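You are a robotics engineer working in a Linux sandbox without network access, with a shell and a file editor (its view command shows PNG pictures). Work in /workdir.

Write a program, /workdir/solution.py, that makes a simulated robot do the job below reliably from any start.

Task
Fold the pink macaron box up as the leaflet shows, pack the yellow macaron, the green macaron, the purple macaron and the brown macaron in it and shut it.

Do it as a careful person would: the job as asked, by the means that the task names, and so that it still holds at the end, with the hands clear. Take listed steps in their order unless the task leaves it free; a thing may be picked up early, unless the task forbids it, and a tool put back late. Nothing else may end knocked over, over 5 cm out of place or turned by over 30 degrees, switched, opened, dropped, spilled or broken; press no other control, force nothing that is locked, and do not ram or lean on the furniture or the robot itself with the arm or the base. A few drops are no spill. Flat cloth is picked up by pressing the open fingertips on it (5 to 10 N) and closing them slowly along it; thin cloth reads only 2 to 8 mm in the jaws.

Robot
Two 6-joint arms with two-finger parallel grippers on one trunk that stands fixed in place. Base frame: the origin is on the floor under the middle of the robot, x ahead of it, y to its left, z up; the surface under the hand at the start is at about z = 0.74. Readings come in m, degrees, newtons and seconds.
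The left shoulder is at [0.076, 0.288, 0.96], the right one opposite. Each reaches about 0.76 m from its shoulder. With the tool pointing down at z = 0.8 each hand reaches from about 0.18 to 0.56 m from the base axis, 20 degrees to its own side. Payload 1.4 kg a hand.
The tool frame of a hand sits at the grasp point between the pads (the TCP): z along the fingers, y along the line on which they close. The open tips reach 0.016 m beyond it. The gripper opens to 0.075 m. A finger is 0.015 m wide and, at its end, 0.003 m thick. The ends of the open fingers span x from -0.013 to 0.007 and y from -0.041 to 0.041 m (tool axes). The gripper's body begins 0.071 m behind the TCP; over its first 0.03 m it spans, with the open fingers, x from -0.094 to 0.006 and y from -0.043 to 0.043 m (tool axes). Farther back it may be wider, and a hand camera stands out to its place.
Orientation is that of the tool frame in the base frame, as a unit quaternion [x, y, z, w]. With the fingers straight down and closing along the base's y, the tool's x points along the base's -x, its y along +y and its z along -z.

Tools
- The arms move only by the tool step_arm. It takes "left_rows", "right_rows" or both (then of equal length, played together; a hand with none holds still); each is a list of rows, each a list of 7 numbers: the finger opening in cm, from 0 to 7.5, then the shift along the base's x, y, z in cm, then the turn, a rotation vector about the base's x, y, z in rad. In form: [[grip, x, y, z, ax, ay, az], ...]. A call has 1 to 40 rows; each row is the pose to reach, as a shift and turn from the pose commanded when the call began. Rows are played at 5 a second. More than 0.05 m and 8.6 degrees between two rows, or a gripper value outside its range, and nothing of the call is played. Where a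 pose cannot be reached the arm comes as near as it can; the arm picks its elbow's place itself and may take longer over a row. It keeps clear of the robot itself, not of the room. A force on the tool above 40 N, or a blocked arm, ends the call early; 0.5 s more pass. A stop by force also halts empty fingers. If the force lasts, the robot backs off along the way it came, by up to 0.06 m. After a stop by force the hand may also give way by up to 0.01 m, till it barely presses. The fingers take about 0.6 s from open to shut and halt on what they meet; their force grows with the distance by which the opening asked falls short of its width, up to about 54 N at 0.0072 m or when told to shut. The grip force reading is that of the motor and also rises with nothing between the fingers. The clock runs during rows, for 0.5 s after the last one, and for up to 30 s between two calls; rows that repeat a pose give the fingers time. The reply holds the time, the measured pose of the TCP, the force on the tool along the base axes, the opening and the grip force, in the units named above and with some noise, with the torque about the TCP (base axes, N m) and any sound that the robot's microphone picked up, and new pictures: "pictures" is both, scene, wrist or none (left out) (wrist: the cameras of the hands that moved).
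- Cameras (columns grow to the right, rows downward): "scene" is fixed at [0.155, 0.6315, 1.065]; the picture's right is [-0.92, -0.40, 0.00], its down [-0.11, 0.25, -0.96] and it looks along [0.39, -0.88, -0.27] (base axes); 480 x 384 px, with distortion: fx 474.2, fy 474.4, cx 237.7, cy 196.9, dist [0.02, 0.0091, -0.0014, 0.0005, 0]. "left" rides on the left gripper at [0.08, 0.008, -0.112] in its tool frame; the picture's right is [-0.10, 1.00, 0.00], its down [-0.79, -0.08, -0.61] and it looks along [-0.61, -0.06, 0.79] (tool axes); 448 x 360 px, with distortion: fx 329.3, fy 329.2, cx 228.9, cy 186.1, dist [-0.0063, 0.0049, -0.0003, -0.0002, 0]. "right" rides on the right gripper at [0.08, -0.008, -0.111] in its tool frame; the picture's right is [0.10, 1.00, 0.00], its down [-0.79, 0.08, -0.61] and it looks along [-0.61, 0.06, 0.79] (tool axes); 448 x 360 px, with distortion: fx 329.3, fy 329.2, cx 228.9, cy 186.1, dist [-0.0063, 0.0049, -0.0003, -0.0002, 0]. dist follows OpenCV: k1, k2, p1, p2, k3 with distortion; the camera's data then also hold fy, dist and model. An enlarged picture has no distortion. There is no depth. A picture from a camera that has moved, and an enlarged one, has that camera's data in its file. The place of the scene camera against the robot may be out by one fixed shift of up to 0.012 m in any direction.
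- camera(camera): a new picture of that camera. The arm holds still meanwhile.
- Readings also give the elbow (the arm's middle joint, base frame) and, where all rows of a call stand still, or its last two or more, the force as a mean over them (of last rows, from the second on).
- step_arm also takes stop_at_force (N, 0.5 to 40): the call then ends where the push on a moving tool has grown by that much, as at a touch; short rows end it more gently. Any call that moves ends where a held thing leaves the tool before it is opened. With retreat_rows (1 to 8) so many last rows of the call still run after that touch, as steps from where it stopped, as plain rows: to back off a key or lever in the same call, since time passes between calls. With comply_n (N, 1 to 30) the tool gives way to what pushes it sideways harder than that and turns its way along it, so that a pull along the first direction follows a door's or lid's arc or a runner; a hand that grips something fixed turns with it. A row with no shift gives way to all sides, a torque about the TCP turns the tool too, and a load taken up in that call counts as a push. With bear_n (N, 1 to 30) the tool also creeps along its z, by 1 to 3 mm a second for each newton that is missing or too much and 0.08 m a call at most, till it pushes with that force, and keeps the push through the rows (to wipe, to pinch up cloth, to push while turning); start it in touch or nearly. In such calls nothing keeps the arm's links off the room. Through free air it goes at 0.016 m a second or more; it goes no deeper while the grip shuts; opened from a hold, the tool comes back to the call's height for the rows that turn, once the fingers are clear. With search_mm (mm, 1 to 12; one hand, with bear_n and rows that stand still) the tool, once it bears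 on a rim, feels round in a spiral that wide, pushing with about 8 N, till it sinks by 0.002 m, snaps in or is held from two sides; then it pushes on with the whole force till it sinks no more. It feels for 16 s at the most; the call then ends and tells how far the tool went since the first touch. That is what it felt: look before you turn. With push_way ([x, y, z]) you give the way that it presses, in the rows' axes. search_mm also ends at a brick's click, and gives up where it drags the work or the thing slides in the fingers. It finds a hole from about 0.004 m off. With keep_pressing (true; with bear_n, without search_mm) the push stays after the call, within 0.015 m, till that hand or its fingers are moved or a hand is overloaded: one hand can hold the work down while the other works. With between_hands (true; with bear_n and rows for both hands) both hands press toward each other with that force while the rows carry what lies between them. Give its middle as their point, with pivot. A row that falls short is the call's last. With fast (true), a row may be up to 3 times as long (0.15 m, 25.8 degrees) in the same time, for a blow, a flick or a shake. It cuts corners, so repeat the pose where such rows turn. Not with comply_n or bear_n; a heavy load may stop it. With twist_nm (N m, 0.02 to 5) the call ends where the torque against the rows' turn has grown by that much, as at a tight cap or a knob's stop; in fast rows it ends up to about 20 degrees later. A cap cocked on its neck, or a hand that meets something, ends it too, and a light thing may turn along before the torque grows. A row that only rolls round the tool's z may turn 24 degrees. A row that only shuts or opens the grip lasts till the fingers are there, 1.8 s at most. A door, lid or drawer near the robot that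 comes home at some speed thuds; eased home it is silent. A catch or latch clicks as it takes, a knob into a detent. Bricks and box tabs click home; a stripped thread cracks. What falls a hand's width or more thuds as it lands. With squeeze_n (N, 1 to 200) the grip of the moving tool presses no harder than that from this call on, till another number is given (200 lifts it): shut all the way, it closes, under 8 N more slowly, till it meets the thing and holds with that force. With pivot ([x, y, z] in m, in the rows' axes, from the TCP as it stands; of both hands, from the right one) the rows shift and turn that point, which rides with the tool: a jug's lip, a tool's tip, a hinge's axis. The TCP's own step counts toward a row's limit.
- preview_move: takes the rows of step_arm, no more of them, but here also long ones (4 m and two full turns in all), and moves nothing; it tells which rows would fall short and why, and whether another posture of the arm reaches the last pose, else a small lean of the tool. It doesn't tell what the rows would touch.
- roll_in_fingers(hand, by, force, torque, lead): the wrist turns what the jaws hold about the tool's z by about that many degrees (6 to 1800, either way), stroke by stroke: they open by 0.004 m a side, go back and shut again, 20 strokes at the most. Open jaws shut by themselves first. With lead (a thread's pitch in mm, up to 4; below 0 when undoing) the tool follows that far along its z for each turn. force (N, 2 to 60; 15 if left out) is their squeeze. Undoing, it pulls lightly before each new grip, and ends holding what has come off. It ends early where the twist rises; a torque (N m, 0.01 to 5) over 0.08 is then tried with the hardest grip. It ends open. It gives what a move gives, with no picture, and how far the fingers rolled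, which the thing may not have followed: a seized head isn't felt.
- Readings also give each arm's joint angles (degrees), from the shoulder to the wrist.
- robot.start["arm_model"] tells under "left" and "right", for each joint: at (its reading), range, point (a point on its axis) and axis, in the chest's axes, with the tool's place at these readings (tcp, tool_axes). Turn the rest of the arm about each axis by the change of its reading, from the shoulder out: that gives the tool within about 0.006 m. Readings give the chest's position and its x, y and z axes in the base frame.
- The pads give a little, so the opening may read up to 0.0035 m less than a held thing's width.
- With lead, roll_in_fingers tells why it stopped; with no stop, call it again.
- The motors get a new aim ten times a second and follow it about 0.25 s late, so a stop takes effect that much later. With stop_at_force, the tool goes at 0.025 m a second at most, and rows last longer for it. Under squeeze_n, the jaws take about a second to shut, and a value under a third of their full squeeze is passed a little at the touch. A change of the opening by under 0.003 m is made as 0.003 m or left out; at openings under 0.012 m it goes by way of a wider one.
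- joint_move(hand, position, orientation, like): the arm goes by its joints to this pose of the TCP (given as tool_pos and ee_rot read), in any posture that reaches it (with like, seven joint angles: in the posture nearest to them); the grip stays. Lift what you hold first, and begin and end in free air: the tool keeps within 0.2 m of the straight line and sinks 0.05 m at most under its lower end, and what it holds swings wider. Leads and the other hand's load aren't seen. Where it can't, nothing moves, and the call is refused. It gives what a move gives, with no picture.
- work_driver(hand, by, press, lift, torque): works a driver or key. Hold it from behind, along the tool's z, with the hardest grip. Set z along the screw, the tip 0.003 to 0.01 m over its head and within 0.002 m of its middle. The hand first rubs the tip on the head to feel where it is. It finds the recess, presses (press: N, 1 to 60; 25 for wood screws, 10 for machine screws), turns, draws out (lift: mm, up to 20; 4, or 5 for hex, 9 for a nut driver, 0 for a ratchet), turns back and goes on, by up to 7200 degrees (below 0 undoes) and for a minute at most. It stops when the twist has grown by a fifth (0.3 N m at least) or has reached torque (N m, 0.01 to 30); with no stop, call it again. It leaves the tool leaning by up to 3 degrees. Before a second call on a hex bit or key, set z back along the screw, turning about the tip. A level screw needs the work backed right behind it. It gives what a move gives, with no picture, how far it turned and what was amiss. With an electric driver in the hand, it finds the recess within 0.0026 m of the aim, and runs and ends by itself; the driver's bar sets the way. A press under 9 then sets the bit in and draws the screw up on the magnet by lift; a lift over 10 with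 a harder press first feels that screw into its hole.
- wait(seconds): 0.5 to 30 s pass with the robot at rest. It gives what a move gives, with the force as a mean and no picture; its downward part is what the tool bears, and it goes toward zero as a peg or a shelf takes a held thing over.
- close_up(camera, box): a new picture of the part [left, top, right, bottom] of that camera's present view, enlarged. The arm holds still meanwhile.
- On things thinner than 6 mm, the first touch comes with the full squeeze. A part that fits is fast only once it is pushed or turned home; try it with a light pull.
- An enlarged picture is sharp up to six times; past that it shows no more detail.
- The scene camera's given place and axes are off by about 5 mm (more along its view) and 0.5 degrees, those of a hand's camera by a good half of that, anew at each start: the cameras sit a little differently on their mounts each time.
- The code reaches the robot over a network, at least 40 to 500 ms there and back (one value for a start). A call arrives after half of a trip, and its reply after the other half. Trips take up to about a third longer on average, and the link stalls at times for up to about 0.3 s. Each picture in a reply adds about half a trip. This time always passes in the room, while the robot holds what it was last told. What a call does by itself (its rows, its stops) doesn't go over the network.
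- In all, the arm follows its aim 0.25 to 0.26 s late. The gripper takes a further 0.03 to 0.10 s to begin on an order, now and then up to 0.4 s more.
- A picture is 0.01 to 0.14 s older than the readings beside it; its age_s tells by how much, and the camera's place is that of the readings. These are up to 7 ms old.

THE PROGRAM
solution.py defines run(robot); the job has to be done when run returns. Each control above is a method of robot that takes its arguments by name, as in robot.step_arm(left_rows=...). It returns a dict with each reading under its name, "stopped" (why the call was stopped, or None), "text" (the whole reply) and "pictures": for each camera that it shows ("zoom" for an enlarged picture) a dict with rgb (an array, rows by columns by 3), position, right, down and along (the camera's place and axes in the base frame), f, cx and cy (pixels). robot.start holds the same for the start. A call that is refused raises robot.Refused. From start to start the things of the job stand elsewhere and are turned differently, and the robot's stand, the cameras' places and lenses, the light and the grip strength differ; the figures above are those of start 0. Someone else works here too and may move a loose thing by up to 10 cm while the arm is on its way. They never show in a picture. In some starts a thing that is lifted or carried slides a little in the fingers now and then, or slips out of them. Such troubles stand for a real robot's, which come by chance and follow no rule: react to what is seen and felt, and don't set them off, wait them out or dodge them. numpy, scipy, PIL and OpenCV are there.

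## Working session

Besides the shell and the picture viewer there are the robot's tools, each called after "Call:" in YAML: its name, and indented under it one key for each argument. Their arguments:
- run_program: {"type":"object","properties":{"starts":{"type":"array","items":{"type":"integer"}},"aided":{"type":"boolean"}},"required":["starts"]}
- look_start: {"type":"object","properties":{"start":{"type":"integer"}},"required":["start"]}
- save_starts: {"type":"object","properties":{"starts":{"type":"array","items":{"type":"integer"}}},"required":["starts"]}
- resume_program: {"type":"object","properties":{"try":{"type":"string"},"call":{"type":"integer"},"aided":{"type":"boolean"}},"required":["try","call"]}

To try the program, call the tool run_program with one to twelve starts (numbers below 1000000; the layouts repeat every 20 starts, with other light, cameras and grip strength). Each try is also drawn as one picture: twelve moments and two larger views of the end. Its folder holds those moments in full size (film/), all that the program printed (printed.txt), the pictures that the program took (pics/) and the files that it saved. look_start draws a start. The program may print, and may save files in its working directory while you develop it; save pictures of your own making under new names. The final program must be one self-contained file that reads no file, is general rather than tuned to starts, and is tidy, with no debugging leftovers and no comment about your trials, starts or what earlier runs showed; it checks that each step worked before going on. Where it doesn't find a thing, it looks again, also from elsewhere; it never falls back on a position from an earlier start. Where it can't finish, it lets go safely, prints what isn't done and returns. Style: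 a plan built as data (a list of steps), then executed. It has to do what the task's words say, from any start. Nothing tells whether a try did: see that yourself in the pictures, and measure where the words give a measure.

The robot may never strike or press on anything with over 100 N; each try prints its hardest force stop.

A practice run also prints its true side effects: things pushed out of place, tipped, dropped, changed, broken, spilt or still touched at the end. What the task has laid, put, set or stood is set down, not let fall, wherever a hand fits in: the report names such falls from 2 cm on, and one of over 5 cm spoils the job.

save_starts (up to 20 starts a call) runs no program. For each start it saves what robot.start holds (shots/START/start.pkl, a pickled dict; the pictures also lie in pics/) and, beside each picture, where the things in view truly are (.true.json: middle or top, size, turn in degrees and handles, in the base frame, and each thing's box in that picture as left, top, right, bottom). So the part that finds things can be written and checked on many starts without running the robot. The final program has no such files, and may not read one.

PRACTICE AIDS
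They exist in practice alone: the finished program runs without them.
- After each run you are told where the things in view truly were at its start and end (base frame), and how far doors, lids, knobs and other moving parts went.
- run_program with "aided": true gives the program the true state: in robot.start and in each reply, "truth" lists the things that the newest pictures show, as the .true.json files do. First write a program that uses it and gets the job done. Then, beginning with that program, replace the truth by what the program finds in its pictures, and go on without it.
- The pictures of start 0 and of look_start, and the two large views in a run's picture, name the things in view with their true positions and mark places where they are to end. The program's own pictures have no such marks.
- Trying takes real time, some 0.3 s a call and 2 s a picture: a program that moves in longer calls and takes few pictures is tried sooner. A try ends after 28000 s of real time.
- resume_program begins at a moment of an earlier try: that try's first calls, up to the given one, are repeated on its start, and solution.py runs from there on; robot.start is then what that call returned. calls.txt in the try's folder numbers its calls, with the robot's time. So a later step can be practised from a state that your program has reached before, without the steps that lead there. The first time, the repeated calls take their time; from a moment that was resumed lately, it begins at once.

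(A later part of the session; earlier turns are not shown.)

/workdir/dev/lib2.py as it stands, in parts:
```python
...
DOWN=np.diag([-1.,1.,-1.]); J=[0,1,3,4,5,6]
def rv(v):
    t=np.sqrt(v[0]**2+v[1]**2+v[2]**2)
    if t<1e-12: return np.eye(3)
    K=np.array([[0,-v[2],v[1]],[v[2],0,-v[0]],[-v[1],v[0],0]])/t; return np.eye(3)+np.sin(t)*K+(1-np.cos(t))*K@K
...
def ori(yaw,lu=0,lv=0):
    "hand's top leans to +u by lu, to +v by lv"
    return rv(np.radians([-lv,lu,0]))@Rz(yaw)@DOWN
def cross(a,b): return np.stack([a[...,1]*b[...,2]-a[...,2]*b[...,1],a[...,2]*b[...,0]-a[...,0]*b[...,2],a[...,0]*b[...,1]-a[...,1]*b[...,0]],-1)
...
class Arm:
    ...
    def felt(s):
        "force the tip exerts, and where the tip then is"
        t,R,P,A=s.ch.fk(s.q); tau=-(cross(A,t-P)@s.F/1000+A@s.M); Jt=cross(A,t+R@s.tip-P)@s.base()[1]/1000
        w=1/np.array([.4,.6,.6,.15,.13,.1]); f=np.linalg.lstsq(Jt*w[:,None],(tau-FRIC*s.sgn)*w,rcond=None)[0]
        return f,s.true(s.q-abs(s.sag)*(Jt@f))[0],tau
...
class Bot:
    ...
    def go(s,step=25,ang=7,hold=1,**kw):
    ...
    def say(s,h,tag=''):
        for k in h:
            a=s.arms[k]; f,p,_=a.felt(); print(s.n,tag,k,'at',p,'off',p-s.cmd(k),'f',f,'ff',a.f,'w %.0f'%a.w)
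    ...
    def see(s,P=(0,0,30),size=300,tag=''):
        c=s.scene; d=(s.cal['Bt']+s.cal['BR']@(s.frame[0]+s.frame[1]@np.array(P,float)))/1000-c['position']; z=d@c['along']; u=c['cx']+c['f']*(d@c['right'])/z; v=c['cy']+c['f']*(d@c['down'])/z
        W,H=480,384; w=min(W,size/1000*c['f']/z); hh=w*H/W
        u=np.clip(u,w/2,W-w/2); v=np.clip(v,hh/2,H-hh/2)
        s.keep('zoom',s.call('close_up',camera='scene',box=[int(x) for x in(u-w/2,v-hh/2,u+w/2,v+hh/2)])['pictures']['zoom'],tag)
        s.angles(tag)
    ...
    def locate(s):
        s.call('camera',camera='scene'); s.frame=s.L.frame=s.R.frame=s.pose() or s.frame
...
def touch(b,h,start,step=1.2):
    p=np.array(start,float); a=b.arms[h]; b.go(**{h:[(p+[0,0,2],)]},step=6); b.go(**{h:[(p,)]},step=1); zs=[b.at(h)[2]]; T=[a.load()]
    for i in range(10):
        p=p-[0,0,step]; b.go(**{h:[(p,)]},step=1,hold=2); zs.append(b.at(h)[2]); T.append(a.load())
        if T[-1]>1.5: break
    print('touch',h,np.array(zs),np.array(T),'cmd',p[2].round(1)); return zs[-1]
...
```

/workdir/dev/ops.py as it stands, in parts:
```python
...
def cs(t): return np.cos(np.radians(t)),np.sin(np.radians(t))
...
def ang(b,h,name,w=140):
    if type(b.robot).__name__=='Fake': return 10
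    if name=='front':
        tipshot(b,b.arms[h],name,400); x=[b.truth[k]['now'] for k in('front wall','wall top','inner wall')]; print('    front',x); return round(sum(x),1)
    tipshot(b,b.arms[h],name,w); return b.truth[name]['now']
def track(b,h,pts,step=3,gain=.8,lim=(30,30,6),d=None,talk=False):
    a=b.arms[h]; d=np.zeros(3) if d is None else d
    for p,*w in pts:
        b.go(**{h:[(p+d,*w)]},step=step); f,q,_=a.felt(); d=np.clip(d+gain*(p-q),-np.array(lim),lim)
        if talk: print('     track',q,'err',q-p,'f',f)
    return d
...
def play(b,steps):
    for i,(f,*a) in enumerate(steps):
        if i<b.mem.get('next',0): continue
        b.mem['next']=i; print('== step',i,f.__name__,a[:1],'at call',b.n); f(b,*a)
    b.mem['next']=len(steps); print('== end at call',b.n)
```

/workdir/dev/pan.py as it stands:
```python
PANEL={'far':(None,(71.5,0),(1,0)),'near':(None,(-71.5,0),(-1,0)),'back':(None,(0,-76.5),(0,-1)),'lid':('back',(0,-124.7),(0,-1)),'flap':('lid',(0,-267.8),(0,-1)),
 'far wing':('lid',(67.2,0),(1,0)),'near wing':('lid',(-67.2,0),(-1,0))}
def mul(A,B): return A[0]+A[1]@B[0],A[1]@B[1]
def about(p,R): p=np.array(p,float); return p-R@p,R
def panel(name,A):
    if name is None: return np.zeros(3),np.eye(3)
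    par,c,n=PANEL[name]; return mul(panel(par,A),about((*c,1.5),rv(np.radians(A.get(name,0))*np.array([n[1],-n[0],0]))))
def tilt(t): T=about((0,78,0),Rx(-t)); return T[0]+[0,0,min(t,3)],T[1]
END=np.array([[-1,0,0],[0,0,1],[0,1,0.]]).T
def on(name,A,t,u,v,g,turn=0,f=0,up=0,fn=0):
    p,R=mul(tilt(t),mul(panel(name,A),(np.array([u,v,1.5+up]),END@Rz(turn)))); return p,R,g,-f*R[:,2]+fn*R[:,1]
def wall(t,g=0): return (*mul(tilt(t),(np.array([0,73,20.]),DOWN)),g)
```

```bash
cd /workdir/dev; cat dry.py; cat sheet.py; cat mg.py; cat cal2.py | cut -c1-400; grep -v '^touch\|^meet' ../runs/059_start2/printed.txt | cut -c1-200
```

```text
"kinematic dry run of ../solution.py: joint limits and clearances"
import sys,pickle,numpy as np,importlib.util,os,io,contextlib
from scipy.spatial import cKDTree
from scipy.spatial.transform import Rotation as Rot
sys.path.insert(0,'/workdir/dev'); from clr2 import hand
import lib1; from lib1 import Chain,rv,J
from cal2 import CAL
st=pickle.load(open('/workdir/shots/2/start.pkl','rb'))
import json,glob
T=[t for f in sorted(glob.glob('/workdir/shots/2/pics/*.true.json')) for t in json.load(open(f))['things']]
class Fake:
    class Refused(Exception): pass
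    def __init__(s):
        s.start=dict(st,truth=T); s.ch={h:Chain(st['arm_model'][h]) for h in('left','right')}; s.q={}; s.g={}; s.n=0; s.bad=[]
        for h,c in s.ch.items(): s.q[h]=c.ik(np.array(st[h+'_tool_pos'])*1000,Rot.from_quat(st[h+'_ee_rot']).as_matrix(),c.at); s.g[h]=75
    def reply(s):
        r=dict(text='',stopped=None,pictures={k:st['pictures']['scene'] for k in('scene','zoom','left','right')},truth=T)
        for h,c in s.ch.items():
            t,R=c.fk(s.q[h])[:2]; r.update({h+'_tool_pos':t/1000,h+'_ee_rot':Rot.from_matrix(R).as_quat(),h+'_force':[0,0,0],h+'_moment':[0,0,0],h+'_joint angles':np.insert(np.degrees(s.q[h]),2,0),h+'_grip_width':s.g[h]/1000,h+'_grasp_force':0})
        return r
    def check(s):
        C={};Lk={};o=dict()
        for h,c in s.ch.items():
            k=CAL[h]; q=s.q[h]; t,R,P,A=c.fk(q); pts=hand(s.g[h],1 if h=='left' else -1); X=np.vstack(list(pts.values()))
            W=X@R.T+t; o['plat']=min(o.get('plat',999),np.hypot(np.maximum(W[:,0]-146,0),np.maximum(W[:,2]-844,0)).min()-20)
            l=[P[2],P[3],t+R@[-42.5,0,-167],t+R@[-42.5,0,-131]]; Lk[h]=np.vstack([a+(b-a)*np.linspace(0,1,12)[:,None] for a,b in zip(l,l[1:])])
            t,R=c.fk(q+k['off']+k['sag']*(c.grav(q)-lib1.G0))[:2]; C[h]=((X@R.T+t)-k['Bt'])@k['BR']
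            o['low']=min(o.get('low',999),C[h][len(pts['finger']):,2].min()-15)
            o['lim']=min(o.get('lim',999),np.degrees(np.minimum(q-c.lim[:,0],c.lim[:,1]-q)).min()); o['elbow']=min(o.get('elbow',999),160-np.degrees(q[2]))
        o['hands']=cKDTree(C['left']).query(C['right'])[0].min()-8; o['links']=np.linalg.norm(Lk['left'][:,None]-Lk['right'],axis=2).min()-142
        return o
    def step_arm(s,**kw):
        s.n+=1; T0={h:c.fk(s.q[h])[:2] for h,c in s.ch.items()}; n=max(len(kw.get(h+'_rows',[])) for h in s.ch); w={}
        for i in range(n):
            for h,c in s.ch.items():
                if h+'_rows' in kw:
                    r=np.array(kw[h+'_rows'][i]); s.q[h]=c.ik(T0[h][0]+r[1:4]*10,rv(r[4:])@T0[h][1],s.q[h]); s.g[h]=r[0]*10
            if i%2==0 or i==n-1:
                for k,v in s.check().items(): w[k]=min(w.get(k,999),v)
        w={k:int(v) for k,v in w.items() if v<5}
        if w: s.bad.append((s.n,w))
        return s.reply()
    def joint_move(s,hand,position,orientation,like): s.n+=1; s.q[hand]=np.radians(np.array(like)[J]); return s.reply()
    def __getattr__(s,k):
        def f(**kw): s.n+=1; return s.reply()
        return f
sp=importlib.util.spec_from_file_location('sol','/workdir/solution.py'); m=importlib.util.module_from_spec(sp); sp.loader.exec_module(m)
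os.chdir('/tmp'); f=Fake()
if m.STATE:
    z=pickle.loads(m.STATE); f.q={'left':z['L']['qc'],'right':z['R']['qc']}; f.g={'left':z['L']['g'],'right':z['R']['g']}; f.n=z['n']; T[:]=list(z['truth'].values()); f.start.update(f.reply())
with contextlib.redirect_stdout(io.StringIO()) as o: m.run(f)
print('calls',f.n); print('\n'.join(l for l in o.getvalue().split('\n') if 'LIMIT' in l))

import re
st=[(int(l.split()[-1]),l[3:50]) for l in o.getvalue().split('\n') if re.match(r'==.* \d+$',l)]
for (n0,t),(n1,_) in zip(st or [(0,'')],st[1:]+[(9999,'')]):
    w={}
    for n,d in f.bad:
        if n0<n<=n1:
            for k,v in d.items():
                if v<w.get(k,(99,))[0]: w[k]=(v,n-n0)
    if w: print(t,w)
import sys,pickle,glob,cv2,numpy as np
d=sorted(glob.glob('/workdir/runs/*'))[-1] if len(sys.argv)<2 or sys.argv[1]=='-' else glob.glob(f'/workdir/runs/{sys.argv[1]}*')[0]
L=pickle.load(open(d+'/log.pkl','rb'))
if len(sys.argv)>2 and sys.argv[2]!='-': L=eval(sys.argv[2])
n=int(sys.argv[3]) if len(sys.argv)>3 else 4; W=int(sys.argv[4]) if len(sys.argv)>4 else 384
z=[]
for l in L:
    im=cv2.resize(l['pic']['rgb'],(W,W*4//5),interpolation=cv2.INTER_AREA)[...,::-1].copy(); im=(255*(im/255)**0.8).astype('u1'); cv2.putText(im,f"{l['n']} {l['tag']}",(4,16),0,.55,(255,255,0),2); z.append(im)
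while len(z)%n: z.append(z[0]*0)
cv2.imwrite('/tmp/g.png',np.vstack([np.hstack(z[i:i+n]) for i in range(0,len(z),n)])); print(d,len(L))
"nominal margins for pose pairs"
import sys,pickle,numpy as np
from scipy.spatial import cKDTree
from clr2 import hand
STATE=None
exec(open('/workdir/dev/lib2.py').read().split('class Short')[0])
st=pickle.load(open('/workdir/shots/2/start.pkl','rb')); CH={'L':Chain(st['arm_model']['left']),'R':Chain(st['arm_model']['right'])}
from functools import lru_cache
@lru_cache(None)
def HP(g,h): return np.vstack(list(hand(g,1 if h=='L' else -1).values()))
def arm(h,B,p,O,g,tip=(0,0,16),yaw=0):
    c=CH[h]; R=Rz(yaw)@O; t=np.array([*B,740.])+Rz(yaw)@np.array(p,float)-R@np.array(tip,float)
    q=c.at.copy(); R0=c.fk(q)[1]; d=logR(R@R0.T); t0=c.fk(q)[0]
    for k in(.33,.66,1): q=c.ik(t0+(t-t0)*k,rv(d*k)@R0,q)
    t2,R2,P,A=c.fk(q); err=np.linalg.norm(t2-t)
    W=HP(g,h)@R.T+t; l=[P[2],P[3],t+R@[-42.5,0,-167],t+R@[-42.5,0,-131]]
    return dict(W=W,L=np.vstack([a+(b-a)*np.linspace(0,1,12)[:,None] for a,b in zip(l,l[1:])]),q=np.degrees(q),lim=-99 if err>1 else min(np.degrees(np.minimum(q-c.lim[:,0],c.lim[:,1]-q)).min(),160-np.degrees(q[2])),plat=np.hypot(np.maximum(W[:,0]-146,0),np.maximum(W[:,2]-844,0)).min()-20)
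def pair(a,b): return cKDTree(a['W']).query(b['W'])[0].min()-8,np.linalg.norm(a['L'][:,None]-b['L'],axis=2).min()-142
from numpy import array
CAL={'model': {'left': {'at': [40.97, 10.77, 0.0, 86.16, 82.57, 90.38, 40.3], 'range': [[-148.0, 173.0], [-88.0, 118.0], [0.0, 0.0], [2.0, 175.0], [-88.0, 88.0], [2.0, 178.0], [-118.0, 118.0]], 'point': [[0.06, 0.3, -0.0409], [0.0751, 0.2869, 0.0], [0.0751, 0.2869, 0.0], [0.1123, 0.2545, 0.2593], [0.3014, 0.0903, 0.2893], [0.3318, 0.064, 0.2157], [0.3023, 0.0899, 0.18]], 'axis': [[0.0, 0.0, -1.0],
       [ 0.118404,  0.992966,  0.      ],
       [ 0.      ,  0.      ,  1.      ]]), 'scene': {'position': array([0.1275, 0.6295, 1.1574]), 'right': array([-0.897 , -0.4421,  0.    ]), 'down': array([-0.1809,  0.3671, -0.9124]), 'along': array([ 0.4033, -0.8184, -0.4092]), 'f': 471.5, 'cx': 237.7, 'cy': 196.9, 'fy': 471.7, 'dist': array([ 0.02  ,  0.0091, -0.0014,  0.0005,  0.    ]), 'model': 'radial', 'age_s': 0.05}, 'left': {'off': arr
       [ 0.118409,  0.992965, -0.000698],
       [-0.013261,  0.002284,  0.999909]])}, 'right': {'off': array([-0.011345, -0.01309 ,  0.020769, -0.118508, -0.035954,  0.07278 ]), 'sag': array([ 0.      ,  0.001571, -0.000698,  0.008378,  0.020595,  0.      ]), 'Bt': array([351.519174,  -1.100681, 738.913033]), 'BR': array([[ 0.99268 , -0.118817,  0.021642],
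       [ 0.118999,  0.992867, -0.007324],
       [-0.020618,  0.009846,  0.999739]])}}
== step 0 seat [] at call 243
   ! 249 heard: click, click
    front [89.5, 95.0, 85.5]
250 270.0 L at [ 0.2 69.2 52.8] off [0.2 2.2 0.8] f [ -1.2   0.2 -24.6] ff [  0.   -5.5 -25. ] w 0
    front [89.4, 93.5, 85.6]
== step 1 grab [] at call 252
254  L at [-1.6 71.3 19.4] off [-1.6 -1.7 -0.6] f [0.9 0.7 0.2] ff [0. 0. 0.] w 9
== step 2 up [] at call 254
   260  box -3 -4 -1.9 tilt 4 bw=17 rbe=80 l=20 rs=90 lbe=79 rfe=90 ls~90 fw=90 lfe=90 wt=94 iw=86
260  R at [  -3.  -129.9   26.2] off [-3.  -2.5 -6.1] f [ 1.2  5.6 -1.8] ff [0.  2.6 2.3] w 0
   262  box -4 8 -1.5 tilt 1 bw=82 rbe=89 l=14 rs~89 lbe=89 rfe=90 ls~90 fw=90 lfe=90 wt=85 iw=95
262  R at [ -1.7 -84.9  54.2] off [ -1.7  -7.1 -11. ] f [-0.1  0.8  5.2] ff [ 0.   3.7 -0.7] w 0
   264  box 0 2 -0.7 tilt 1 bw=31 rbe~89 l=11 rs~89 lbe~89 rfe=90 ls~90 fw=90 lfe=90 wt=84 iw=96
== step 3 farwing [] at call 264
267  R at [  88.  -191.4  102.3] off [ 2.   0.4 -2.8] f [-3.5 -1.   1.3] ff [0. 0. 0.] w 2
   269  box 1 -1 0.4 tilt 1 bw~31 rbe~83 l=12 rs=89 lbe~83 llw=127 rfe=90 ls=89 fw=90 lfe=90 wt=84 iw=96 lf=-10
269  R at [  59.4 -184.3  115.1] off [ 4.3 -2.6 -0.1] f [-5.5 -1.8  3. ] ff [0. 0. 0.] w 2
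   271  box 1 0 0.4 tilt 1 bw~31 rbe=83 l~12 rs=89 lbe~83 llw=66 rfe=90 ls=89 fw=90 lfe=90 wt=84 iw=96 lf=-1
== step 4 near [] at call 271
274  R at [ -80.1 -153.2  168.1] off [ 0.4 -0.2 -1. ] f [-0.1  0.2 -0.1] ff [0. 0. 0.] w 2
   276  box -1 5 -1.0 tilt 11 bw~31 rbe~83 l=14 rlw=128 rs=89 lbe~83 llw~66 rfe=90 ls=89 fw=90 lfe=90 wt=84 iw=97 lf=-1
276  R at [ -52.3 -151.3  170.8] off [2.8 0.8 1.1] f [-0.3  1.3 -2.8] ff [0. 0. 0.] w 2
   278  box -0 5 -0.4 tilt 11 bw~31 rbe=83 l~14 rlw=67 rs=89 lbe~83 llw~66 rfe=90 ls=89 fw=90 lfe=90 wt=84 iw=97 lf=-1
== step 5 flap [] at call 279
   283  box -1 4 -0.4 tilt 0 bw~31 rbe~83 l=5 rlw=67 rs=89 lbe~83 llw~66 rfe=90 ls=89 fw=90 lfe=90 wt=84 iw=96 lf=128
283  R at [ -21.  -260.2   23.1] off [-1.  0.  1.] f [ 1.8  1.3 -3.7] ff [0. 0. 0.] w 2
   285  box -0 -0 -0.1 tilt 0 bw~31 rbe~83 l=6 rlw=67 rs=89 lbe~83 llw~66 rfe=90 ls=89 fw=90 lfe=90 wt=84 iw=96 lf=67
== step 6 press [] at call 285
288 172.0 R at [   1.4 -234.7    8.9] off [1.4 2.8 3.4] f [ -4.4  -0.4 -21.3] ff [  0.    1.2 -13.9] w 0
   290  box -1 5 -0.4 tilt 0 bw~31 rbe~83 l=4 rlw~67 rs=89 lbe~83 llw=66 rfe=90 ls=89 fw=90 lfe=90 wt=84 iw=96 lf=95
== step 7 crease ['left lid wing'] at call 290
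292 80.1 R at [  51.8 -210.4   18. ] off [-0.9 -5.4  2.8] f [  2.7   0.5 -14.6] ff [ 0.  0. -8.] w 60
294 130.1 R at [  41.3 -211.3   17.2] off [ 5.8 -6.3  5.1] f [  1.1   2.2 -14.5] ff [  0.   0. -12.] w 26
296 76.7 R at [  45.1 -203.     8.2] off [19.3  2.1 -1.6] f [ -4.  -1. -24.] ff [  0.   0. -20.] w 27
   297  box -4 5 -1.6 tilt 0 bw~31 rbe~83 l=2 rlw~67 rs=89 lbe~83 llw=77 rfe=90 ls=89 fw=90 lfe=90 wt=84 iw=96 lf=95
   299  box -5 1 -1.6 tilt 0 bw~31 rbe~83 l=4 rlw~67 rs=89 lbe~83 llw=73 rfe=90 ls=89 fw=90 lfe=90 wt=84 iw=96 lf=95
== step 8 crease ['right lid wing'] at call 299
301 75.4 R at [ -57.6 -206.5   18.9] off [-4.8 -1.5  3.7] f [  1.1  -0.5 -12.5] ff [ 0.  0. -8.] w 60
303 124.0 R at [ -46.6 -205.7   16.7] off [-11.   -0.7   4.6] f [ 5.6  1.4 -9.7] ff [  0.   0. -12.] w 26
305 73.9 R at [ -47.8 -214.6    3.6] off [-21.9  -9.6  -6.1] f [  7.9  -1.8 -35. ] ff [  0.   0. -20.] w 27
   306  box 2 2 1.6 tilt 0 bw~31 rbe~83 l=2 rlw=74 rs=89 lbe~83 llw~73 rfe=90 ls=89 fw=90 lfe=90 wt=84 iw=96 lf=95
   308  box 5 2 1.7 tilt 0 bw~31 rbe~83 l=4 rlw=70 rs=89 lbe~83 llw~73 rfe=90 ls=89 fw=90 lfe=90 wt=84 iw=96 lf=95
== step 9 up [] at call 308
   314  box -2 -2 -1.5 tilt 3 bw=23 rbe=80 l=15 rlw~70 rs~89 lbe=80 llw=73 rfe=90 ls~89 fw=90 lfe=90 wt=84 iw=96 lf~75
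314  R at [  -2.5 -128.7   28.3] off [-2.5 -1.3 -3.9] f [ 0.9  4.5 -2.1] ff [0.  2.6 2.3] w 0
   316  box -1 2 -1.1 tilt 0 bw=90 rbe=90 l=16 rlw~70 rs~89 lbe=90 llw=73 rfe=90 ls~89 fw=90 lfe=90 wt=83 iw=97 lf~75
316  R at [  0.3 -76.2  67.6] off [0.3 1.6 2.4] f [-0.9 -0.5  4. ] ff [ 0.   3.7 -0.7] w 0
   318  box -1 2 -0.7 tilt 0 bw=36 rbe~90 l=9 rlw=70 rs~89 lbe~90 llw=73 rfe=90 ls~89 fw=90 lfe=90 wt=83 iw=98 lf=76
== end at call 318
```

View /workdir/start0/pics/000_scene.png

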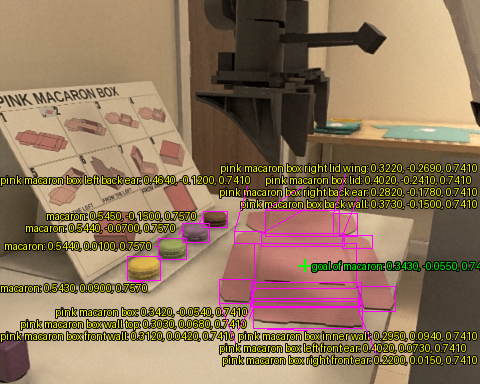

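```bash
cd /workdir/dev; cat > e23.py <<'E'
def crease(b,name,c,n,yaw=90,lv=-10,r=30,D=48):
    c=np.array([*c,0.]); n=np.array([*n,0.]); ax=cross(n,Z)
    def two(I,Q,f=0,k=0):
        I=np.array(I,float); Q=np.array(Q,float); d=Q-I; m=(I+Q)/2
        return (c+m[0]*n+m[1]*Z,rv(ax*np.arctan2(d[1],d[0]))@ori(yaw,0,lv),np.linalg.norm(d),-f*Z-k*n)
    def p(t,f,k=0,I=(-D,3)): C,S=cs(t); return two(I,(r*C+1.5*S,1.5+r*S-1.5*C),f,k)
    b.go(R=[two((-42,80),(29,100)),two((-42,14),(29,34)),two((-D,6),(22,32)),two((-D,3),(20,30),14)],step=12); b.say('R',ang(b,'R',name,400))
    for part in(((66,14,0),(85,16,1),(100,17,2)),((115,18,2.5),(130,18,2.5)),((145,18,2),(158,18,1)),((170,20,0),(177,22,0))):
        b.go(R=[p(*x) for x in part],step=3,ang=3,hold=2); b.say('R',ang(b,'R',name,400))
    b.see((0,-200,50),400)
    b.go(R=[p(170,0),p(140,0),p(110,0),two((-D,8),(10,35)),two((-D,70),(10,90))],step=8); b.see((0,-200,50),400)
def main(b):
    b.mem['next']=0; play(b,[(crease,'left lid wing',(67.2,-205),(1,0)),(crease,'right lid wing',(-67.2,-205),(-1,0))])
E
RES="059 290" ./mk ops.py pan.py e21.py e23.py
```

```text
calls 306
```

Call:
resume_program:
  try: "059_start2"
  call: 290
  aided: true

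```text
start 2: the program ran to its end; ended at 570 s after 6 calls; force stops 1, the hardest at 43 N; side effects: mac box front is still touched; mac box inner is still touched; mac box lid is still touched; mac box left dust is still touched; picture: runs/060_start2/film.png
truly, at the start (base frame, m): pink macaron box middle [0.332, -0.008, 0.741], turned -173.0 degrees; macaron middle [0.535, 0.101, 0.757], turned 91.0 degrees; pink macaron box inside top [0.332, -0.009, 0.743], turned -173.0 degrees; macaron middle [0.537, 0.021, 0.757], turned 131.0 degrees; macaron middle [0.538, -0.059, 0.757], turned 171.0 degrees; macaron middle [0.54, -0.139, 0.757], turned -149.0 degrees; pink macaron box back wall middle [0.343, -0.108, 0.741], turned to -0.0 degrees (shut 90.0, open 0.0); pink macaron box right back ear middle [0.249, -0.118, 0.741], turned to 0.0 degrees (shut 90.0, open 0.0); pink macaron box lid middle [0.355, -0.203, 0.741], turned to 0.0 degrees (shut 90.0, open 0.0); pink macaron box right lid wing middle [0.27, -0.216, 0.741], turned to 0.0 degrees (shut 90.0, open 0.0); pink macaron box right side middle [0.237, -0.019, 0.741], turned to -0.0 degrees (shut 90.0, open 0.0); pink macaron box left back ear middle [0.438, -0.096, 0.741], turned to 0.0 degrees (shut 90.0, open 0.0); pink macaron box left lid wing middle [0.44, -0.196, 0.741], turned to 0.0 degrees (shut 90.0, open 0.0); pink macaron box right front ear middle [0.225, 0.083, 0.741], turned to -0.0 degrees (shut 90.0, open 0.0); pink macaron box left side middle [0.427, 0.003, 0.741], turned to -0.0 degrees (shut 90.0, open 0.0); pink macaron box front wall middle [0.32, 0.092, 0.741], turned to -0.0 degrees (shut 90.0, open 0.0)
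truly, at the end (base frame, m): pink macaron box middle [0.32, 0.065, 0.742], turned 180.0 degrees; macaron middle [0.535, 0.101, 0.757], turned 91.0 degrees; pink macaron box inside top [0.32, 0.063, 0.743], turned 180.0 degrees; macaron middle [0.537, 0.021, 0.757], turned 131.0 degrees; macaron middle [0.538, -0.059, 0.757], turned 171.0 degrees; macaron middle [0.54, -0.139, 0.757], turned -149.0 degrees; pink macaron box inner wall middle [0.32, 0.135, 0.767], turned to 96.5 degrees (shut 90.0, open 0.0); pink macaron box front wall middle [0.32, 0.141, 0.767], turned to 90.1 degrees (shut 90.0, open 0.0); pink macaron box wall top middle [0.32, 0.138, 0.791], turned to 84.1 degrees (shut 90.0, open 0.0); pink macaron box left lid wing middle [0.38, -0.135, 0.758], turned to 112.1 degrees (shut 90.0, open 0.0); pink macaron box lid middle [0.319, -0.131, 0.741], turned to 0.0 degrees (shut 90.0, open 0.0); pink macaron box lid flap middle [0.319, -0.201, 0.761], turned to 95.0 degrees (shut 90.0, open 0.0); pink macaron box right side middle [0.248, 0.065, 0.766], turned to 89.0 degrees (shut 90.0, open 0.0); pink macaron box left side middle [0.392, 0.064, 0.766], turned to 89.0 degrees (shut 90.0, open 0.0); pink macaron box right lid wing middle [0.245, -0.134, 0.758], turned to 67.1 degrees (shut 90.0, open 0.0); pink macaron box back wall middle [0.32, -0.036, 0.741], turned to 0.3 degrees (shut 90.0, open 0.0)
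truly, parts that move: pink macaron box back wall turns from 90 (shut) to 0 (open) degrees: -0 at the start, -1.3 to 82.2 on the way, 0.3 at the end; pink macaron box right back ear turns from 90 (shut) to 0 (open) degrees: 0 at the start, 0 to 89 on the way, 79.9 at the end; pink macaron box lid turns from 90 (shut) to 0 (open) degrees: 0 at the start, -0.3 to 19.9 on the way, 0 at the end; pink macaron box right lid wing turns from 90 (shut) to 0 (open) degrees: 0 at the start, 0 to 128 on the way, 67.1 at the end; pink macaron box right side turns from 90 (shut) to 0 (open) degrees: -0 at the start, -0 to 90 on the way, 89 at the end; pink macaron box left back ear turns from 90 (shut) to 0 (open) degrees: 0 at the start, 0 to 88.9 on the way, 83.1 at the end; pink macaron box left lid wing turns from 90 (shut) to 0 (open) degrees: 0 at the start, -0.8 to 127.2 on the way, 112.1 at the end; pink macaron box right front ear turns from 90 (shut) to 0 (open) degrees: -0 at the start, -0 to -0 on the way, -0 at the end
== step 0 crease ['left lid wing'] at call 290
292 73.6 R at [  48.3 -212.5   19.3] off [-4.9 -7.5  2.8] f [  6.1  -0.6 -26.3] ff [  0.   0. -14.] w 74
294 110.6 R at [  37.5 -216.6   18.1] off [ -3.8 -11.6   1. ] f [ 11.6   1.3 -31.4] ff [ -2.   0. -17.] w 51
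   ! 295 stopped in row 3 (right hand): the force on the tool passed its limit at 43 N (the readings are from after the stop); the commanded pose is now the measured one

SHORT
295  L at [-1.1 76.4 19.3] off [-0.   0.2  0. ] f [ 0.  -0.2 -0.2] ff [0. 0. 0.] w 9
295  R at [  38.6 -212.2   19.2] off [ 1.5 -0.5  1.8] f [ 2.6 -0.  -7.4] ff [0. 0. 0.] w 48
   296  box 0 5 0.0 tilt 0 rbe~80 rlw=67 rs=89 lbe~83 llw=112 rfe~90 ls=89 fw=90 lfe~90 wt=84 iw=96 lf=95
```

```bash
cd /workdir/dev; cat > e23.py <<'E'
def yielding(b,h,pts,d,gain=(.7,.7,1),name=None,**kw):
    a=b.arms[h]
    for p,*w in pts:
        b.go(**{h:[(p+d,*w)]},**kw); f,q,_=a.felt(); d=d+np.array(gain)*(q-p-d); print('     yield',q,'d',d,'f',f,name and ang(b,h,name,400))
    return d
def crease(b,name,c,n,yaw=90,lv=-10,r=30,D=44):
    c=np.array([*c,0.]); n=np.array([*n,0.]); ax=cross(n,Z)
    def two(I,Q,f=0,k=0):
        I=np.array(I,float); Q=np.array(Q,float); d=Q-I; m=(I+Q)/2
        return (c+m[0]*n+m[1]*Z,rv(ax*np.arctan2(d[1],d[0]))@ori(yaw,0,lv),np.linalg.norm(d),-f*Z-k*n)
    def p(t,f,k=0,I=(-D,3)): C,S=cs(t); return two(I,(r*C+1.5*S,1.5+r*S-1.5*C),f,k)
    b.go(R=[two((-42,80),(29,100)),two((-42,14),(29,34)),two((-D,8),(24,34))],step=12)
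    d=yielding(b,'R',[two((-D,3),(22,30),6)],np.zeros(3),(0,0,1),name,step=2)
    d=yielding(b,'R',[p(*x) for x in((70,14,0),(95,15,0),(115,16,0),(132,16,0),(148,16,0),(162,18,0),(172,20,0),(178,20,0))],d,(.3,.3,1),name,step=3,ang=4)
    b.see((0,-200,50),400)
    b.go(R=[(x[0]+d,*x[1:]) for x in[p(170,0),p(140,0),p(110,0),two((-D,8),(10,35)),two((-D,70),(10,90))]],step=8); b.see((0,-200,50),400)
def main(b):
    b.mem['next']=0; play(b,[(crease,'left lid wing',(67.2,-205),(1,0)),(crease,'right lid wing',(-67.2,-205),(-1,0))])
E
RES="059 290" ./mk ops.py pan.py e21.py e23.py
```

```text
calls 316

step 0 crease ['left lid wing'] at call 290 {'low': (-122, 12), 'plat': (-18, 12)}
step 1 crease ['right lid wing'] at call 303 {'low': (-130, 12), 'lim': (1, 12)}
```

Call:
resume_program:
  try: "059_start2"
  call: 290
  aided: true

```text
start 2: the program ran to its end; ended at 612 s after 44 calls; force stops 0; side effects: mac box front is still touched; mac box inner is still touched; picture: runs/061_start2/film.png
truly, at the start (base frame, m): pink macaron box middle [0.332, -0.008, 0.741], turned -173.0 degrees; macaron middle [0.535, 0.101, 0.757], turned 91.0 degrees; pink macaron box inside top [0.332, -0.009, 0.743], turned -173.0 degrees; macaron middle [0.537, 0.021, 0.757], turned 131.0 degrees; macaron middle [0.538, -0.059, 0.757], turned 171.0 degrees; macaron middle [0.54, -0.139, 0.757], turned -149.0 degrees; pink macaron box back wall middle [0.343, -0.108, 0.741], turned to -0.0 degrees (shut 90.0, open 0.0); pink macaron box right back ear middle [0.249, -0.118, 0.741], turned to 0.0 degrees (shut 90.0, open 0.0); pink macaron box lid middle [0.355, -0.203, 0.741], turned to 0.0 degrees (shut 90.0, open 0.0); pink macaron box right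 lid wing middle [0.27, -0.216, 0.741], turned to 0.0 degrees (shut 90.0, open 0.0); pink macaron box right side middle [0.237, -0.019, 0.741], turned to -0.0 degrees (shut 90.0, open 0.0); pink macaron box left back ear middle [0.438, -0.096, 0.741], turned to 0.0 degrees (shut 90.0, open 0.0); pink macaron box left lid wing middle [0.44, -0.196, 0.741], turned to 0.0 degrees (shut 90.0, open 0.0); pink macaron box right front ear middle [0.225, 0.083, 0.741], turned to -0.0 degrees (shut 90.0, open 0.0); pink macaron box left side middle [0.427, 0.003, 0.741], turned to -0.0 degrees (shut 90.0, open 0.0); pink macaron box front wall middle [0.32, 0.092, 0.741], turned to -0.0 degrees (shut 90.0, open 0.0)
truly, at the end (base frame, m): pink macaron box middle [0.322, 0.062, 0.742], turned -179.0 degrees; macaron middle [0.535, 0.101, 0.757], turned 91.0 degrees; pink macaron box inside top [0.322, 0.06, 0.743], turned -179.0 degrees; macaron middle [0.537, 0.021, 0.757], turned 131.0 degrees; macaron middle [0.538, -0.059, 0.757], turned 171.0 degrees; macaron middle [0.54, -0.139, 0.757], turned -149.0 degrees; pink macaron box inner wall middle [0.32, 0.132, 0.767], turned to 96.5 degrees (shut 90.0, open 0.0); pink macaron box front wall middle [0.32, 0.139, 0.766], turned to 89.9 degrees (shut 90.0, open 0.0); pink macaron box wall top middle [0.32, 0.135, 0.79], turned to 84.1 degrees (shut 90.0, open 0.0); pink macaron box right front ear middle [0.278, 0.134, 0.767], turned to 89.6 degrees (shut 90.0, open 0.0); pink macaron box right lid wing middle [0.256, -0.137, 0.769], turned to 76.7 degrees (shut 90.0, open 0.0); pink macaron box right side middle [0.25, 0.06, 0.766], turned to 89.0 degrees (shut 90.0, open 0.0); pink macaron box left side middle [0.394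, 0.064, 0.766], turned to 89.0 degrees (shut 90.0, open 0.0); pink macaron box lid flap middle [0.329, -0.201, 0.777], turned to 94.9 degrees (shut 90.0, open 0.0); pink macaron box lid middle [0.327, -0.134, 0.751], turned to 3.7 degrees (shut 90.0, open 0.0); pink macaron box right back ear middle [0.279, -0.017, 0.766], turned to 79.8 degrees (shut 90.0, open 0.0)
truly, parts that move: pink macaron box back wall turns from 90 (shut) to 0 (open) degrees: -0 at the start, -0 to 0.4 on the way, 0.1 at the end; pink macaron box right back ear turns from 90 (shut) to 0 (open) degrees: 0 at the start, 0 to 79.9 on the way, 79.8 at the end; pink macaron box lid turns from 90 (shut) to 0 (open) degrees: 0 at the start, 0 to 4.3 on the way, 3.7 at the end; pink macaron box right lid wing turns from 90 (shut) to 0 (open) degrees: 0 at the start, 0 to 135.1 on the way, 76.7 at the end; pink macaron box right side turns from 90 (shut) to 0 (open) degrees: -0 at the start, -0 to 89 on the way, 89 at the end; pink macaron box left back ear turns from 90 (shut) to 0 (open) degrees: 0 at the start, 0 to 78.5 on the way, 78.5 at the end; pink macaron box left lid wing turns from 90 (shut) to 0 (open) degrees: 0 at the start, 0 to 153.5 on the way, 86.9 at the end; pink macaron box right front ear turns from 90 (shut) to 0 (open) degrees: -0 at the start, -0 to 89.6 on the way, 89.6 at the end
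== step 0 crease ['left lid wing'] at call 290
     yield [  55.2 -207.5   19.7] d [0.  0.  3.2] f [  5.1  -0.9 -19.1] 66.4
     yield [  54.  -206.4   20. ] d [ 0.9 -0.4  3.9] f [ -0.6   0.1 -11.3] 79.1
     yield [  48.4 -207.3   21.3] d [ 1.7 -1.   4.1] f [-3.8  1.6 -7.4] 95.8
     yield [  44.5 -208.2   21.3] d [ 2.7 -1.6  5.2] f [ -0.5   1.6 -14.1] 110.1
     yield [  39.4 -209.1   17.9] d [ 3.  -2.4  4. ] f [ -0.8   2.7 -11.7] 120.7
     yield [  36.6 -209.1   13.2] d [ 3.2 -2.9  2.3] f [-2.5  1.6 -4.5] 133.4
     yield [  38.3 -209.3   10.8] d [ 4.4 -3.3  3.2] f [  0.5  -0.1 -12.1] 148.2
     yield [  40.6 -208.6    9.9] d [ 6.1 -3.4  4.8] f [  4.   -1.5 -24.8] 153.5
     yield [  39.1 -209.4   11.6] d [ 7.  -3.7  8.1] f [  2.9  -1.5 -31.3] 142.1
   310  box -2 5 -0.8 tilt 0 rbe~80 rlw=67 rs=89 lbe~83 llw=142 rfe~90 ls=89 fw=90 lfe~90 wt=84 iw=96 lf=95
   312  box -4 2 -1.2 tilt 0 rbe~80 l=4 rlw=67 rs=89 lbe=78 llw=87 rfe~90 ls=89 fw=90 lfe~90 wt=84 iw=96 lf=95
== step 1 crease ['right lid wing'] at call 312
     yield [ -57.7 -204.7   19.6] d [0.  0.  3.1] f [ -0.8  -0.2 -11.9] 70.2
     yield [ -60.1 -204.7   20.3] d [-2.7  0.1  4.2] f [  4.5  -0.5 -11.1] 77.6
     yield [ -55.1 -205.    21.9] d [-5.   0.1  4.7] f [  4.4   0.7 -10.9] 91.9
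     yield [ -52.2 -203.6   21.3] d [-7.3  0.5  5.1] f [  5.3  -0.4 -11.4] 105.8
     yield [ -49.1 -201.9   19.7] d [-9.1  1.3  5.8] f [  1.1  -2.  -18.1] 114.4
     yield [ -43.1 -201.2   12.1] d [-9.5  2.   1.2] f [-2.8 -2.  -5.9] 128.1
     yield [ -47.1 -201.4   10.1] d [-11.4   2.5   2.5] f [-2.8 -1.7 -9.9] 135.1
     yield [ -53.6 -203.2    7.5] d [-14.9   2.3   2.4] f [ -1.8  -1.  -12.3] 131.1
     yield [ -58.8 -204.5    5.7] d [-19.    1.7   2.1] f [ -0.2  -1.1 -14.5] 100.0
   332  box -1 2 -0.0 tilt 0 rbe~80 rlw=100 rs=89 lbe~78 llw=87 rfe~90 ls=89 fw=90 lfe~90 wt=84 iw=96 lf=95
   334  box 2 2 1.6 tilt 0 rbe=80 l=4 rlw=77 rs=89 lbe~78 llw=87 rfe~90 ls=89 fw=90 lfe~90 wt=84 iw=96 lf=95
== end at call 334
```

```bash
cd /workdir/dev; python3 sheet.py - 'L[:10]+L[12:20]' 6 320
```

```text
/workdir/runs/061_start2 18
```

View /tmp/g.png

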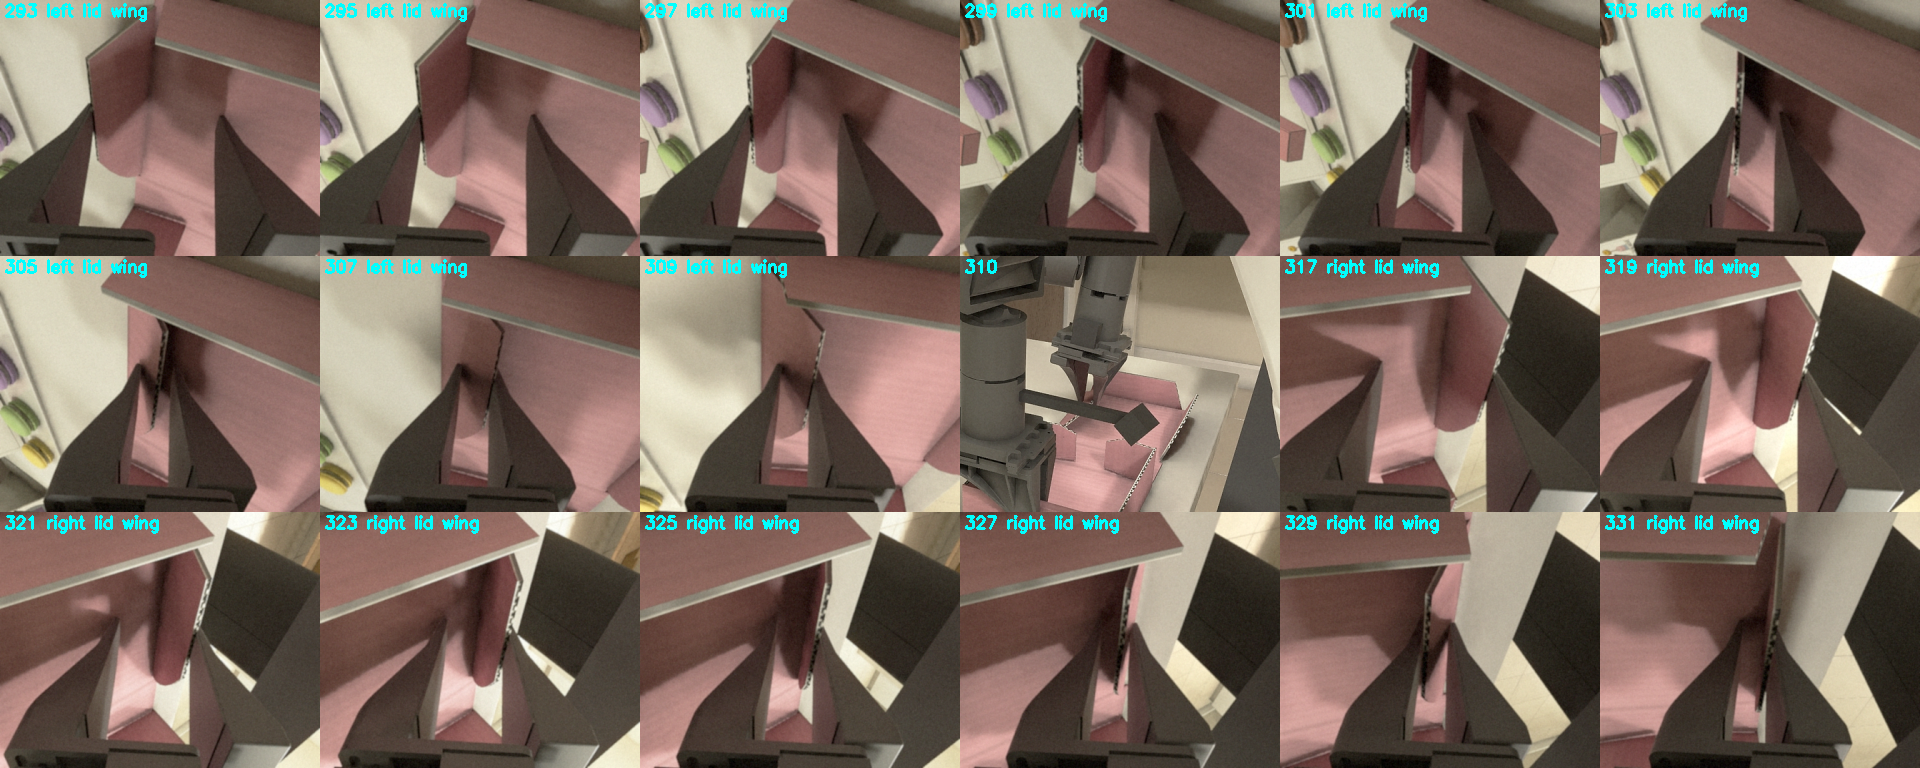

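```bash
cd /workdir/dev; cat > e23.py <<'E'
def pinlid(b):
    b.go(L=[wall(0,30),((0,73,90),DOWN,30)],squeeze_n=200); b.locate(); O=ori(0,-12,28)
    b.go(R=[((20,-280,110),ori(90,0,-30),75)])
    b.go(L=[((-12,-120,110),O,0),((-12,-163,40),)]); b.go(L=[((-12,-163,14),)],step=5); z0=touch(b,'L',(-12,-163,9)); b.go(L=[((-12,-163,z0),O,0,(0,0,-24))]); b.say('L'); b.locate()
def wover(b,s,V=-220,r=31):
    name=('left' if s>0 else 'right')+' lid wing'; c=np.array([s*67.2,V,0]); n=np.array([s,0,0.]); O=ori(90,s*7,-30); b.R.tip=np.array([7,-s*37.5,16.])
    def p(t,r,f): C,S=cs(t); return (c+(r*C+1.5*S)*n+(1.5+r*S-1.5*C)*Z,O,75,f*(-S*n+C*Z))
    b.go(R=[(c+30*n+75*Z,O,75),(c+30*n+28*Z,)])
    track(b,'R',[p(t,r,f) for t,f in((70,0),(90,2.5),(110,4.5),(130,6),(145,7),(158,8),(168,10),(174,13))],talk=True); b.say('R',ang(b,'R',name,300))
    b.go(R=[p(t,r+2,0) for t in(165,145,120,95)]+[(c+12*n+(r+45)*Z,)],step=8); b.see((0,-200,50),400)
def main(b):
    b.mem['next']=0; play(b,[(pinlid,),(wover,1),(wover,-1)])
E
RES="059 290" ./mk ops.py pan.py e21.py e23.py
```

```text
calls 331
```

Call:
resume_program:
  try: "059_start2"
  call: 290
  aided: true

```text
start 2: the program ran to its end; ended at 620 s after 36 calls; force stops 0; side effects: mac box lid is still touched; picture: runs/062_start2/film.png
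truly, at the start (base frame, m): pink macaron box middle [0.332, -0.008, 0.741], turned -173.0 degrees; macaron middle [0.535, 0.101, 0.757], turned 91.0 degrees; pink macaron box inside top [0.332, -0.009, 0.743], turned -173.0 degrees; macaron middle [0.537, 0.021, 0.757], turned 131.0 degrees; macaron middle [0.538, -0.059, 0.757], turned 171.0 degrees; macaron middle [0.54, -0.139, 0.757], turned -149.0 degrees; pink macaron box back wall middle [0.343, -0.108, 0.741], turned to -0.0 degrees (shut 90.0, open 0.0); pink macaron box right back ear middle [0.249, -0.118, 0.741], turned to 0.0 degrees (shut 90.0, open 0.0); pink macaron box lid middle [0.355, -0.203, 0.741], turned to 0.0 degrees (shut 90.0, open 0.0); pink macaron box right lid wing middle [0.27, -0.216, 0.741], turned to 0.0 degrees (shut 90.0, open 0.0); pink macaron box right side middle [0.237, -0.019, 0.741], turned to -0.0 degrees (shut 90.0, open 0.0); pink macaron box left back ear middle [0.438, -0.096, 0.741], turned to 0.0 degrees (shut 90.0, open 0.0); pink macaron box left lid wing middle [0.44, -0.196, 0.741], turned to 0.0 degrees (shut 90.0, open 0.0); pink macaron box right front ear middle [0.225, 0.083, 0.741], turned to -0.0 degrees (shut 90.0, open 0.0); pink macaron box left side middle [0.427, 0.003, 0.741], turned to -0.0 degrees (shut 90.0, open 0.0); pink macaron box front wall middle [0.32, 0.092, 0.741], turned to -0.0 degrees (shut 90.0, open 0.0)
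truly, at the end (base frame, m): pink macaron box middle [0.319, 0.064, 0.752], turned 180.0 degrees; macaron middle [0.535, 0.101, 0.757], turned 91.0 degrees; pink macaron box inside top [0.319, 0.062, 0.754], turned 180.0 degrees; macaron middle [0.537, 0.021, 0.757], turned 131.0 degrees; macaron middle [0.538, -0.059, 0.757], turned 171.0 degrees; macaron middle [0.54, -0.139, 0.757], turned -149.0 degrees; pink macaron box lid middle [0.319, -0.132, 0.741], turned to 2.8 degrees (shut 90.0, open 0.0); pink macaron box back wall middle [0.319, -0.036, 0.743], turned to 3.6 degrees (shut 90.0, open 0.0); pink macaron box right lid wing middle [0.254, -0.134, 0.76], turned to 96.9 degrees (shut 90.0, open 0.0); pink macaron box right back ear middle [0.274, -0.016, 0.768], turned to 79.8 degrees (shut 90.0, open 0.0); pink macaron box left lid wing middle [0.383, -0.135, 0.76], turned to 97.9 degrees (shut 90.0, open 0.0); pink macaron box left back ear middle [0.364, -0.017, 0.768], turned to 78.5 degrees (shut 90.0, open 0.0); pink macaron box lid flap middle [0.318, -0.201, 0.761], turned to 95.0 degrees (shut 90.0, open 0.0); pink macaron box right side middle [0.247, 0.062, 0.776], turned to 89.0 degrees (shut 90.0, open 0.0); pink macaron box left side middle [0.391, 0.061, 0.776], turned to 88.9 degrees (shut 90.0, open 0.0); pink macaron box inner wall middle [0.32, 0.131, 0.785], turned to 95.7 degrees (shut 90.0, open 0.0)
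truly, parts that move: pink macaron box back wall turns from 90 (shut) to 0 (open) degrees: -0 at the start, -0 to 3.6 on the way, 3.6 at the end; pink macaron box right back ear turns from 90 (shut) to 0 (open) degrees: 0 at the start, 0 to 79.9 on the way, 79.8 at the end; pink macaron box lid turns from 90 (shut) to 0 (open) degrees: 0 at the start, 0 to 4.4 on the way, 2.8 at the end; pink macaron box right lid wing turns from 90 (shut) to 0 (open) degrees: 0 at the start, 0 to 172 on the way, 96.9 at the end; pink macaron box right side turns from 90 (shut) to 0 (open) degrees: -0 at the start, -0 to 89 on the way, 89 at the end; pink macaron box left back ear turns from 90 (shut) to 0 (open) degrees: 0 at the start, 0 to 78.6 on the way, 78.5 at the end; pink macaron box left lid wing turns from 90 (shut) to 0 (open) degrees: 0 at the start, 0 to 172 on the way, 97.9 at the end; pink macaron box right front ear turns from 90 (shut) to 0 (open) degrees: -0 at the start, -0 to -0 on the way, -0 at the end
== step 0 pinlid [] at call 290
touch L [8.7 7.6 6.2 5.6] [1.1 1.2 1.4 2.9] cmd 5.4
301  L at [ -19.7 -163.3    4.5] off [-7.7 -0.3 -1.2] f [  1.3  -2.9 -24.6] ff [  0.   0. -24.] w 0
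== step 1 wover [1] at call 302
     track [  86.2 -219.2   30.6] err [6.9 0.8 0.5] f [-5.5 -1.2  3.9]
     track [  68.8 -219.6   32. ] err [ 0.1  0.4 -0.5] f [-5.5 -1.6  3.7]
     track [  57.4 -219.9   29.9] err [-0.6  0.1 -1.3] f [-7.  -1.8  3.8]
     track [  46.1 -221.2   24.6] err [-2.3 -1.2 -1.6] f [-6.2 -0.8  3. ]
     track [  38.2 -221.4   18. ] err [-4.5 -1.4 -2.5] f [-1.7  0.4 -1.1]
     track [  36.4 -221.3   12.9] err [-2.7 -1.3 -1.6] f [-2.3  0.  -1.3]
     track [  34.7 -221.9    7.8] err [-2.5 -1.9 -1.6] f [-1.5  0.6 -0.5]
     track [  34.3 -219.8    7.7] err [-2.2  0.2  1.5] f [  1.8   0.3 -10.8]
312 172.0 R at [  34.3 -219.8    7.7] off [-6.6 -3.5 -4.5] f [  1.8   0.3 -10.8] ff [ -1.4   0.  -12.9] w 75
   314  box 0 -0 -0.0 tilt 6 bw=4 rbe=80 l=3 rlw=67 rs=89 lbe=78 llw=98 rfe~90 ls=89 fw~89 lfe~90 wt~83 iw=96 lf=95
== step 2 wover [-1] at call 314
     track [ -85.3 -221.6   28.7] err [-6.1 -1.6 -1.4] f [ 4.2  1.1 -3.8]
     track [ -66.6 -219.5   33.1] err [2.1 0.5 0.6] f [ 3.8  0.3 -1.7]
     track [ -59.7 -220.2   31.1] err [-1.7 -0.2  0. ] f [ 7.4  2.  -3. ]
     track [ -48.3 -219.1   26.1] err [ 0.2  0.9 -0.1] f [ 6.7 -0.3 -2.7]
     track [ -41.8 -218.7   20.1] err [ 0.8  1.3 -0.5] f [ 6.  -0.8 -3.5]
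     track [ -35.5 -218.2   15. ] err [3.5 1.8 0.5] f [ 2.  -1.9 -5.2]
     track [ -33.  -218.6    9.5] err [4.2 1.4 0. ] f [ 0.4 -3.  -3.4]
     track [ -31.7 -219.5    7.5] err [4.8 0.5 1.3] f [ -1.1  -0.5 -11.6]
324 172.0 R at [ -31.7 -219.5    7.5] off [7.3 3.8 0.6] f [ -1.1  -0.5 -11.6] ff [  1.4   0.  -12.9] w 75
   326  box -0 -1 0.3 tilt 6 bw=4 rbe=80 l=3 rlw=97 rs=89 lbe=78 llw=98 rfe~90 ls=89 fw~89 lfe~90 wt~83 iw=96 lf=95
== end at call 326
```

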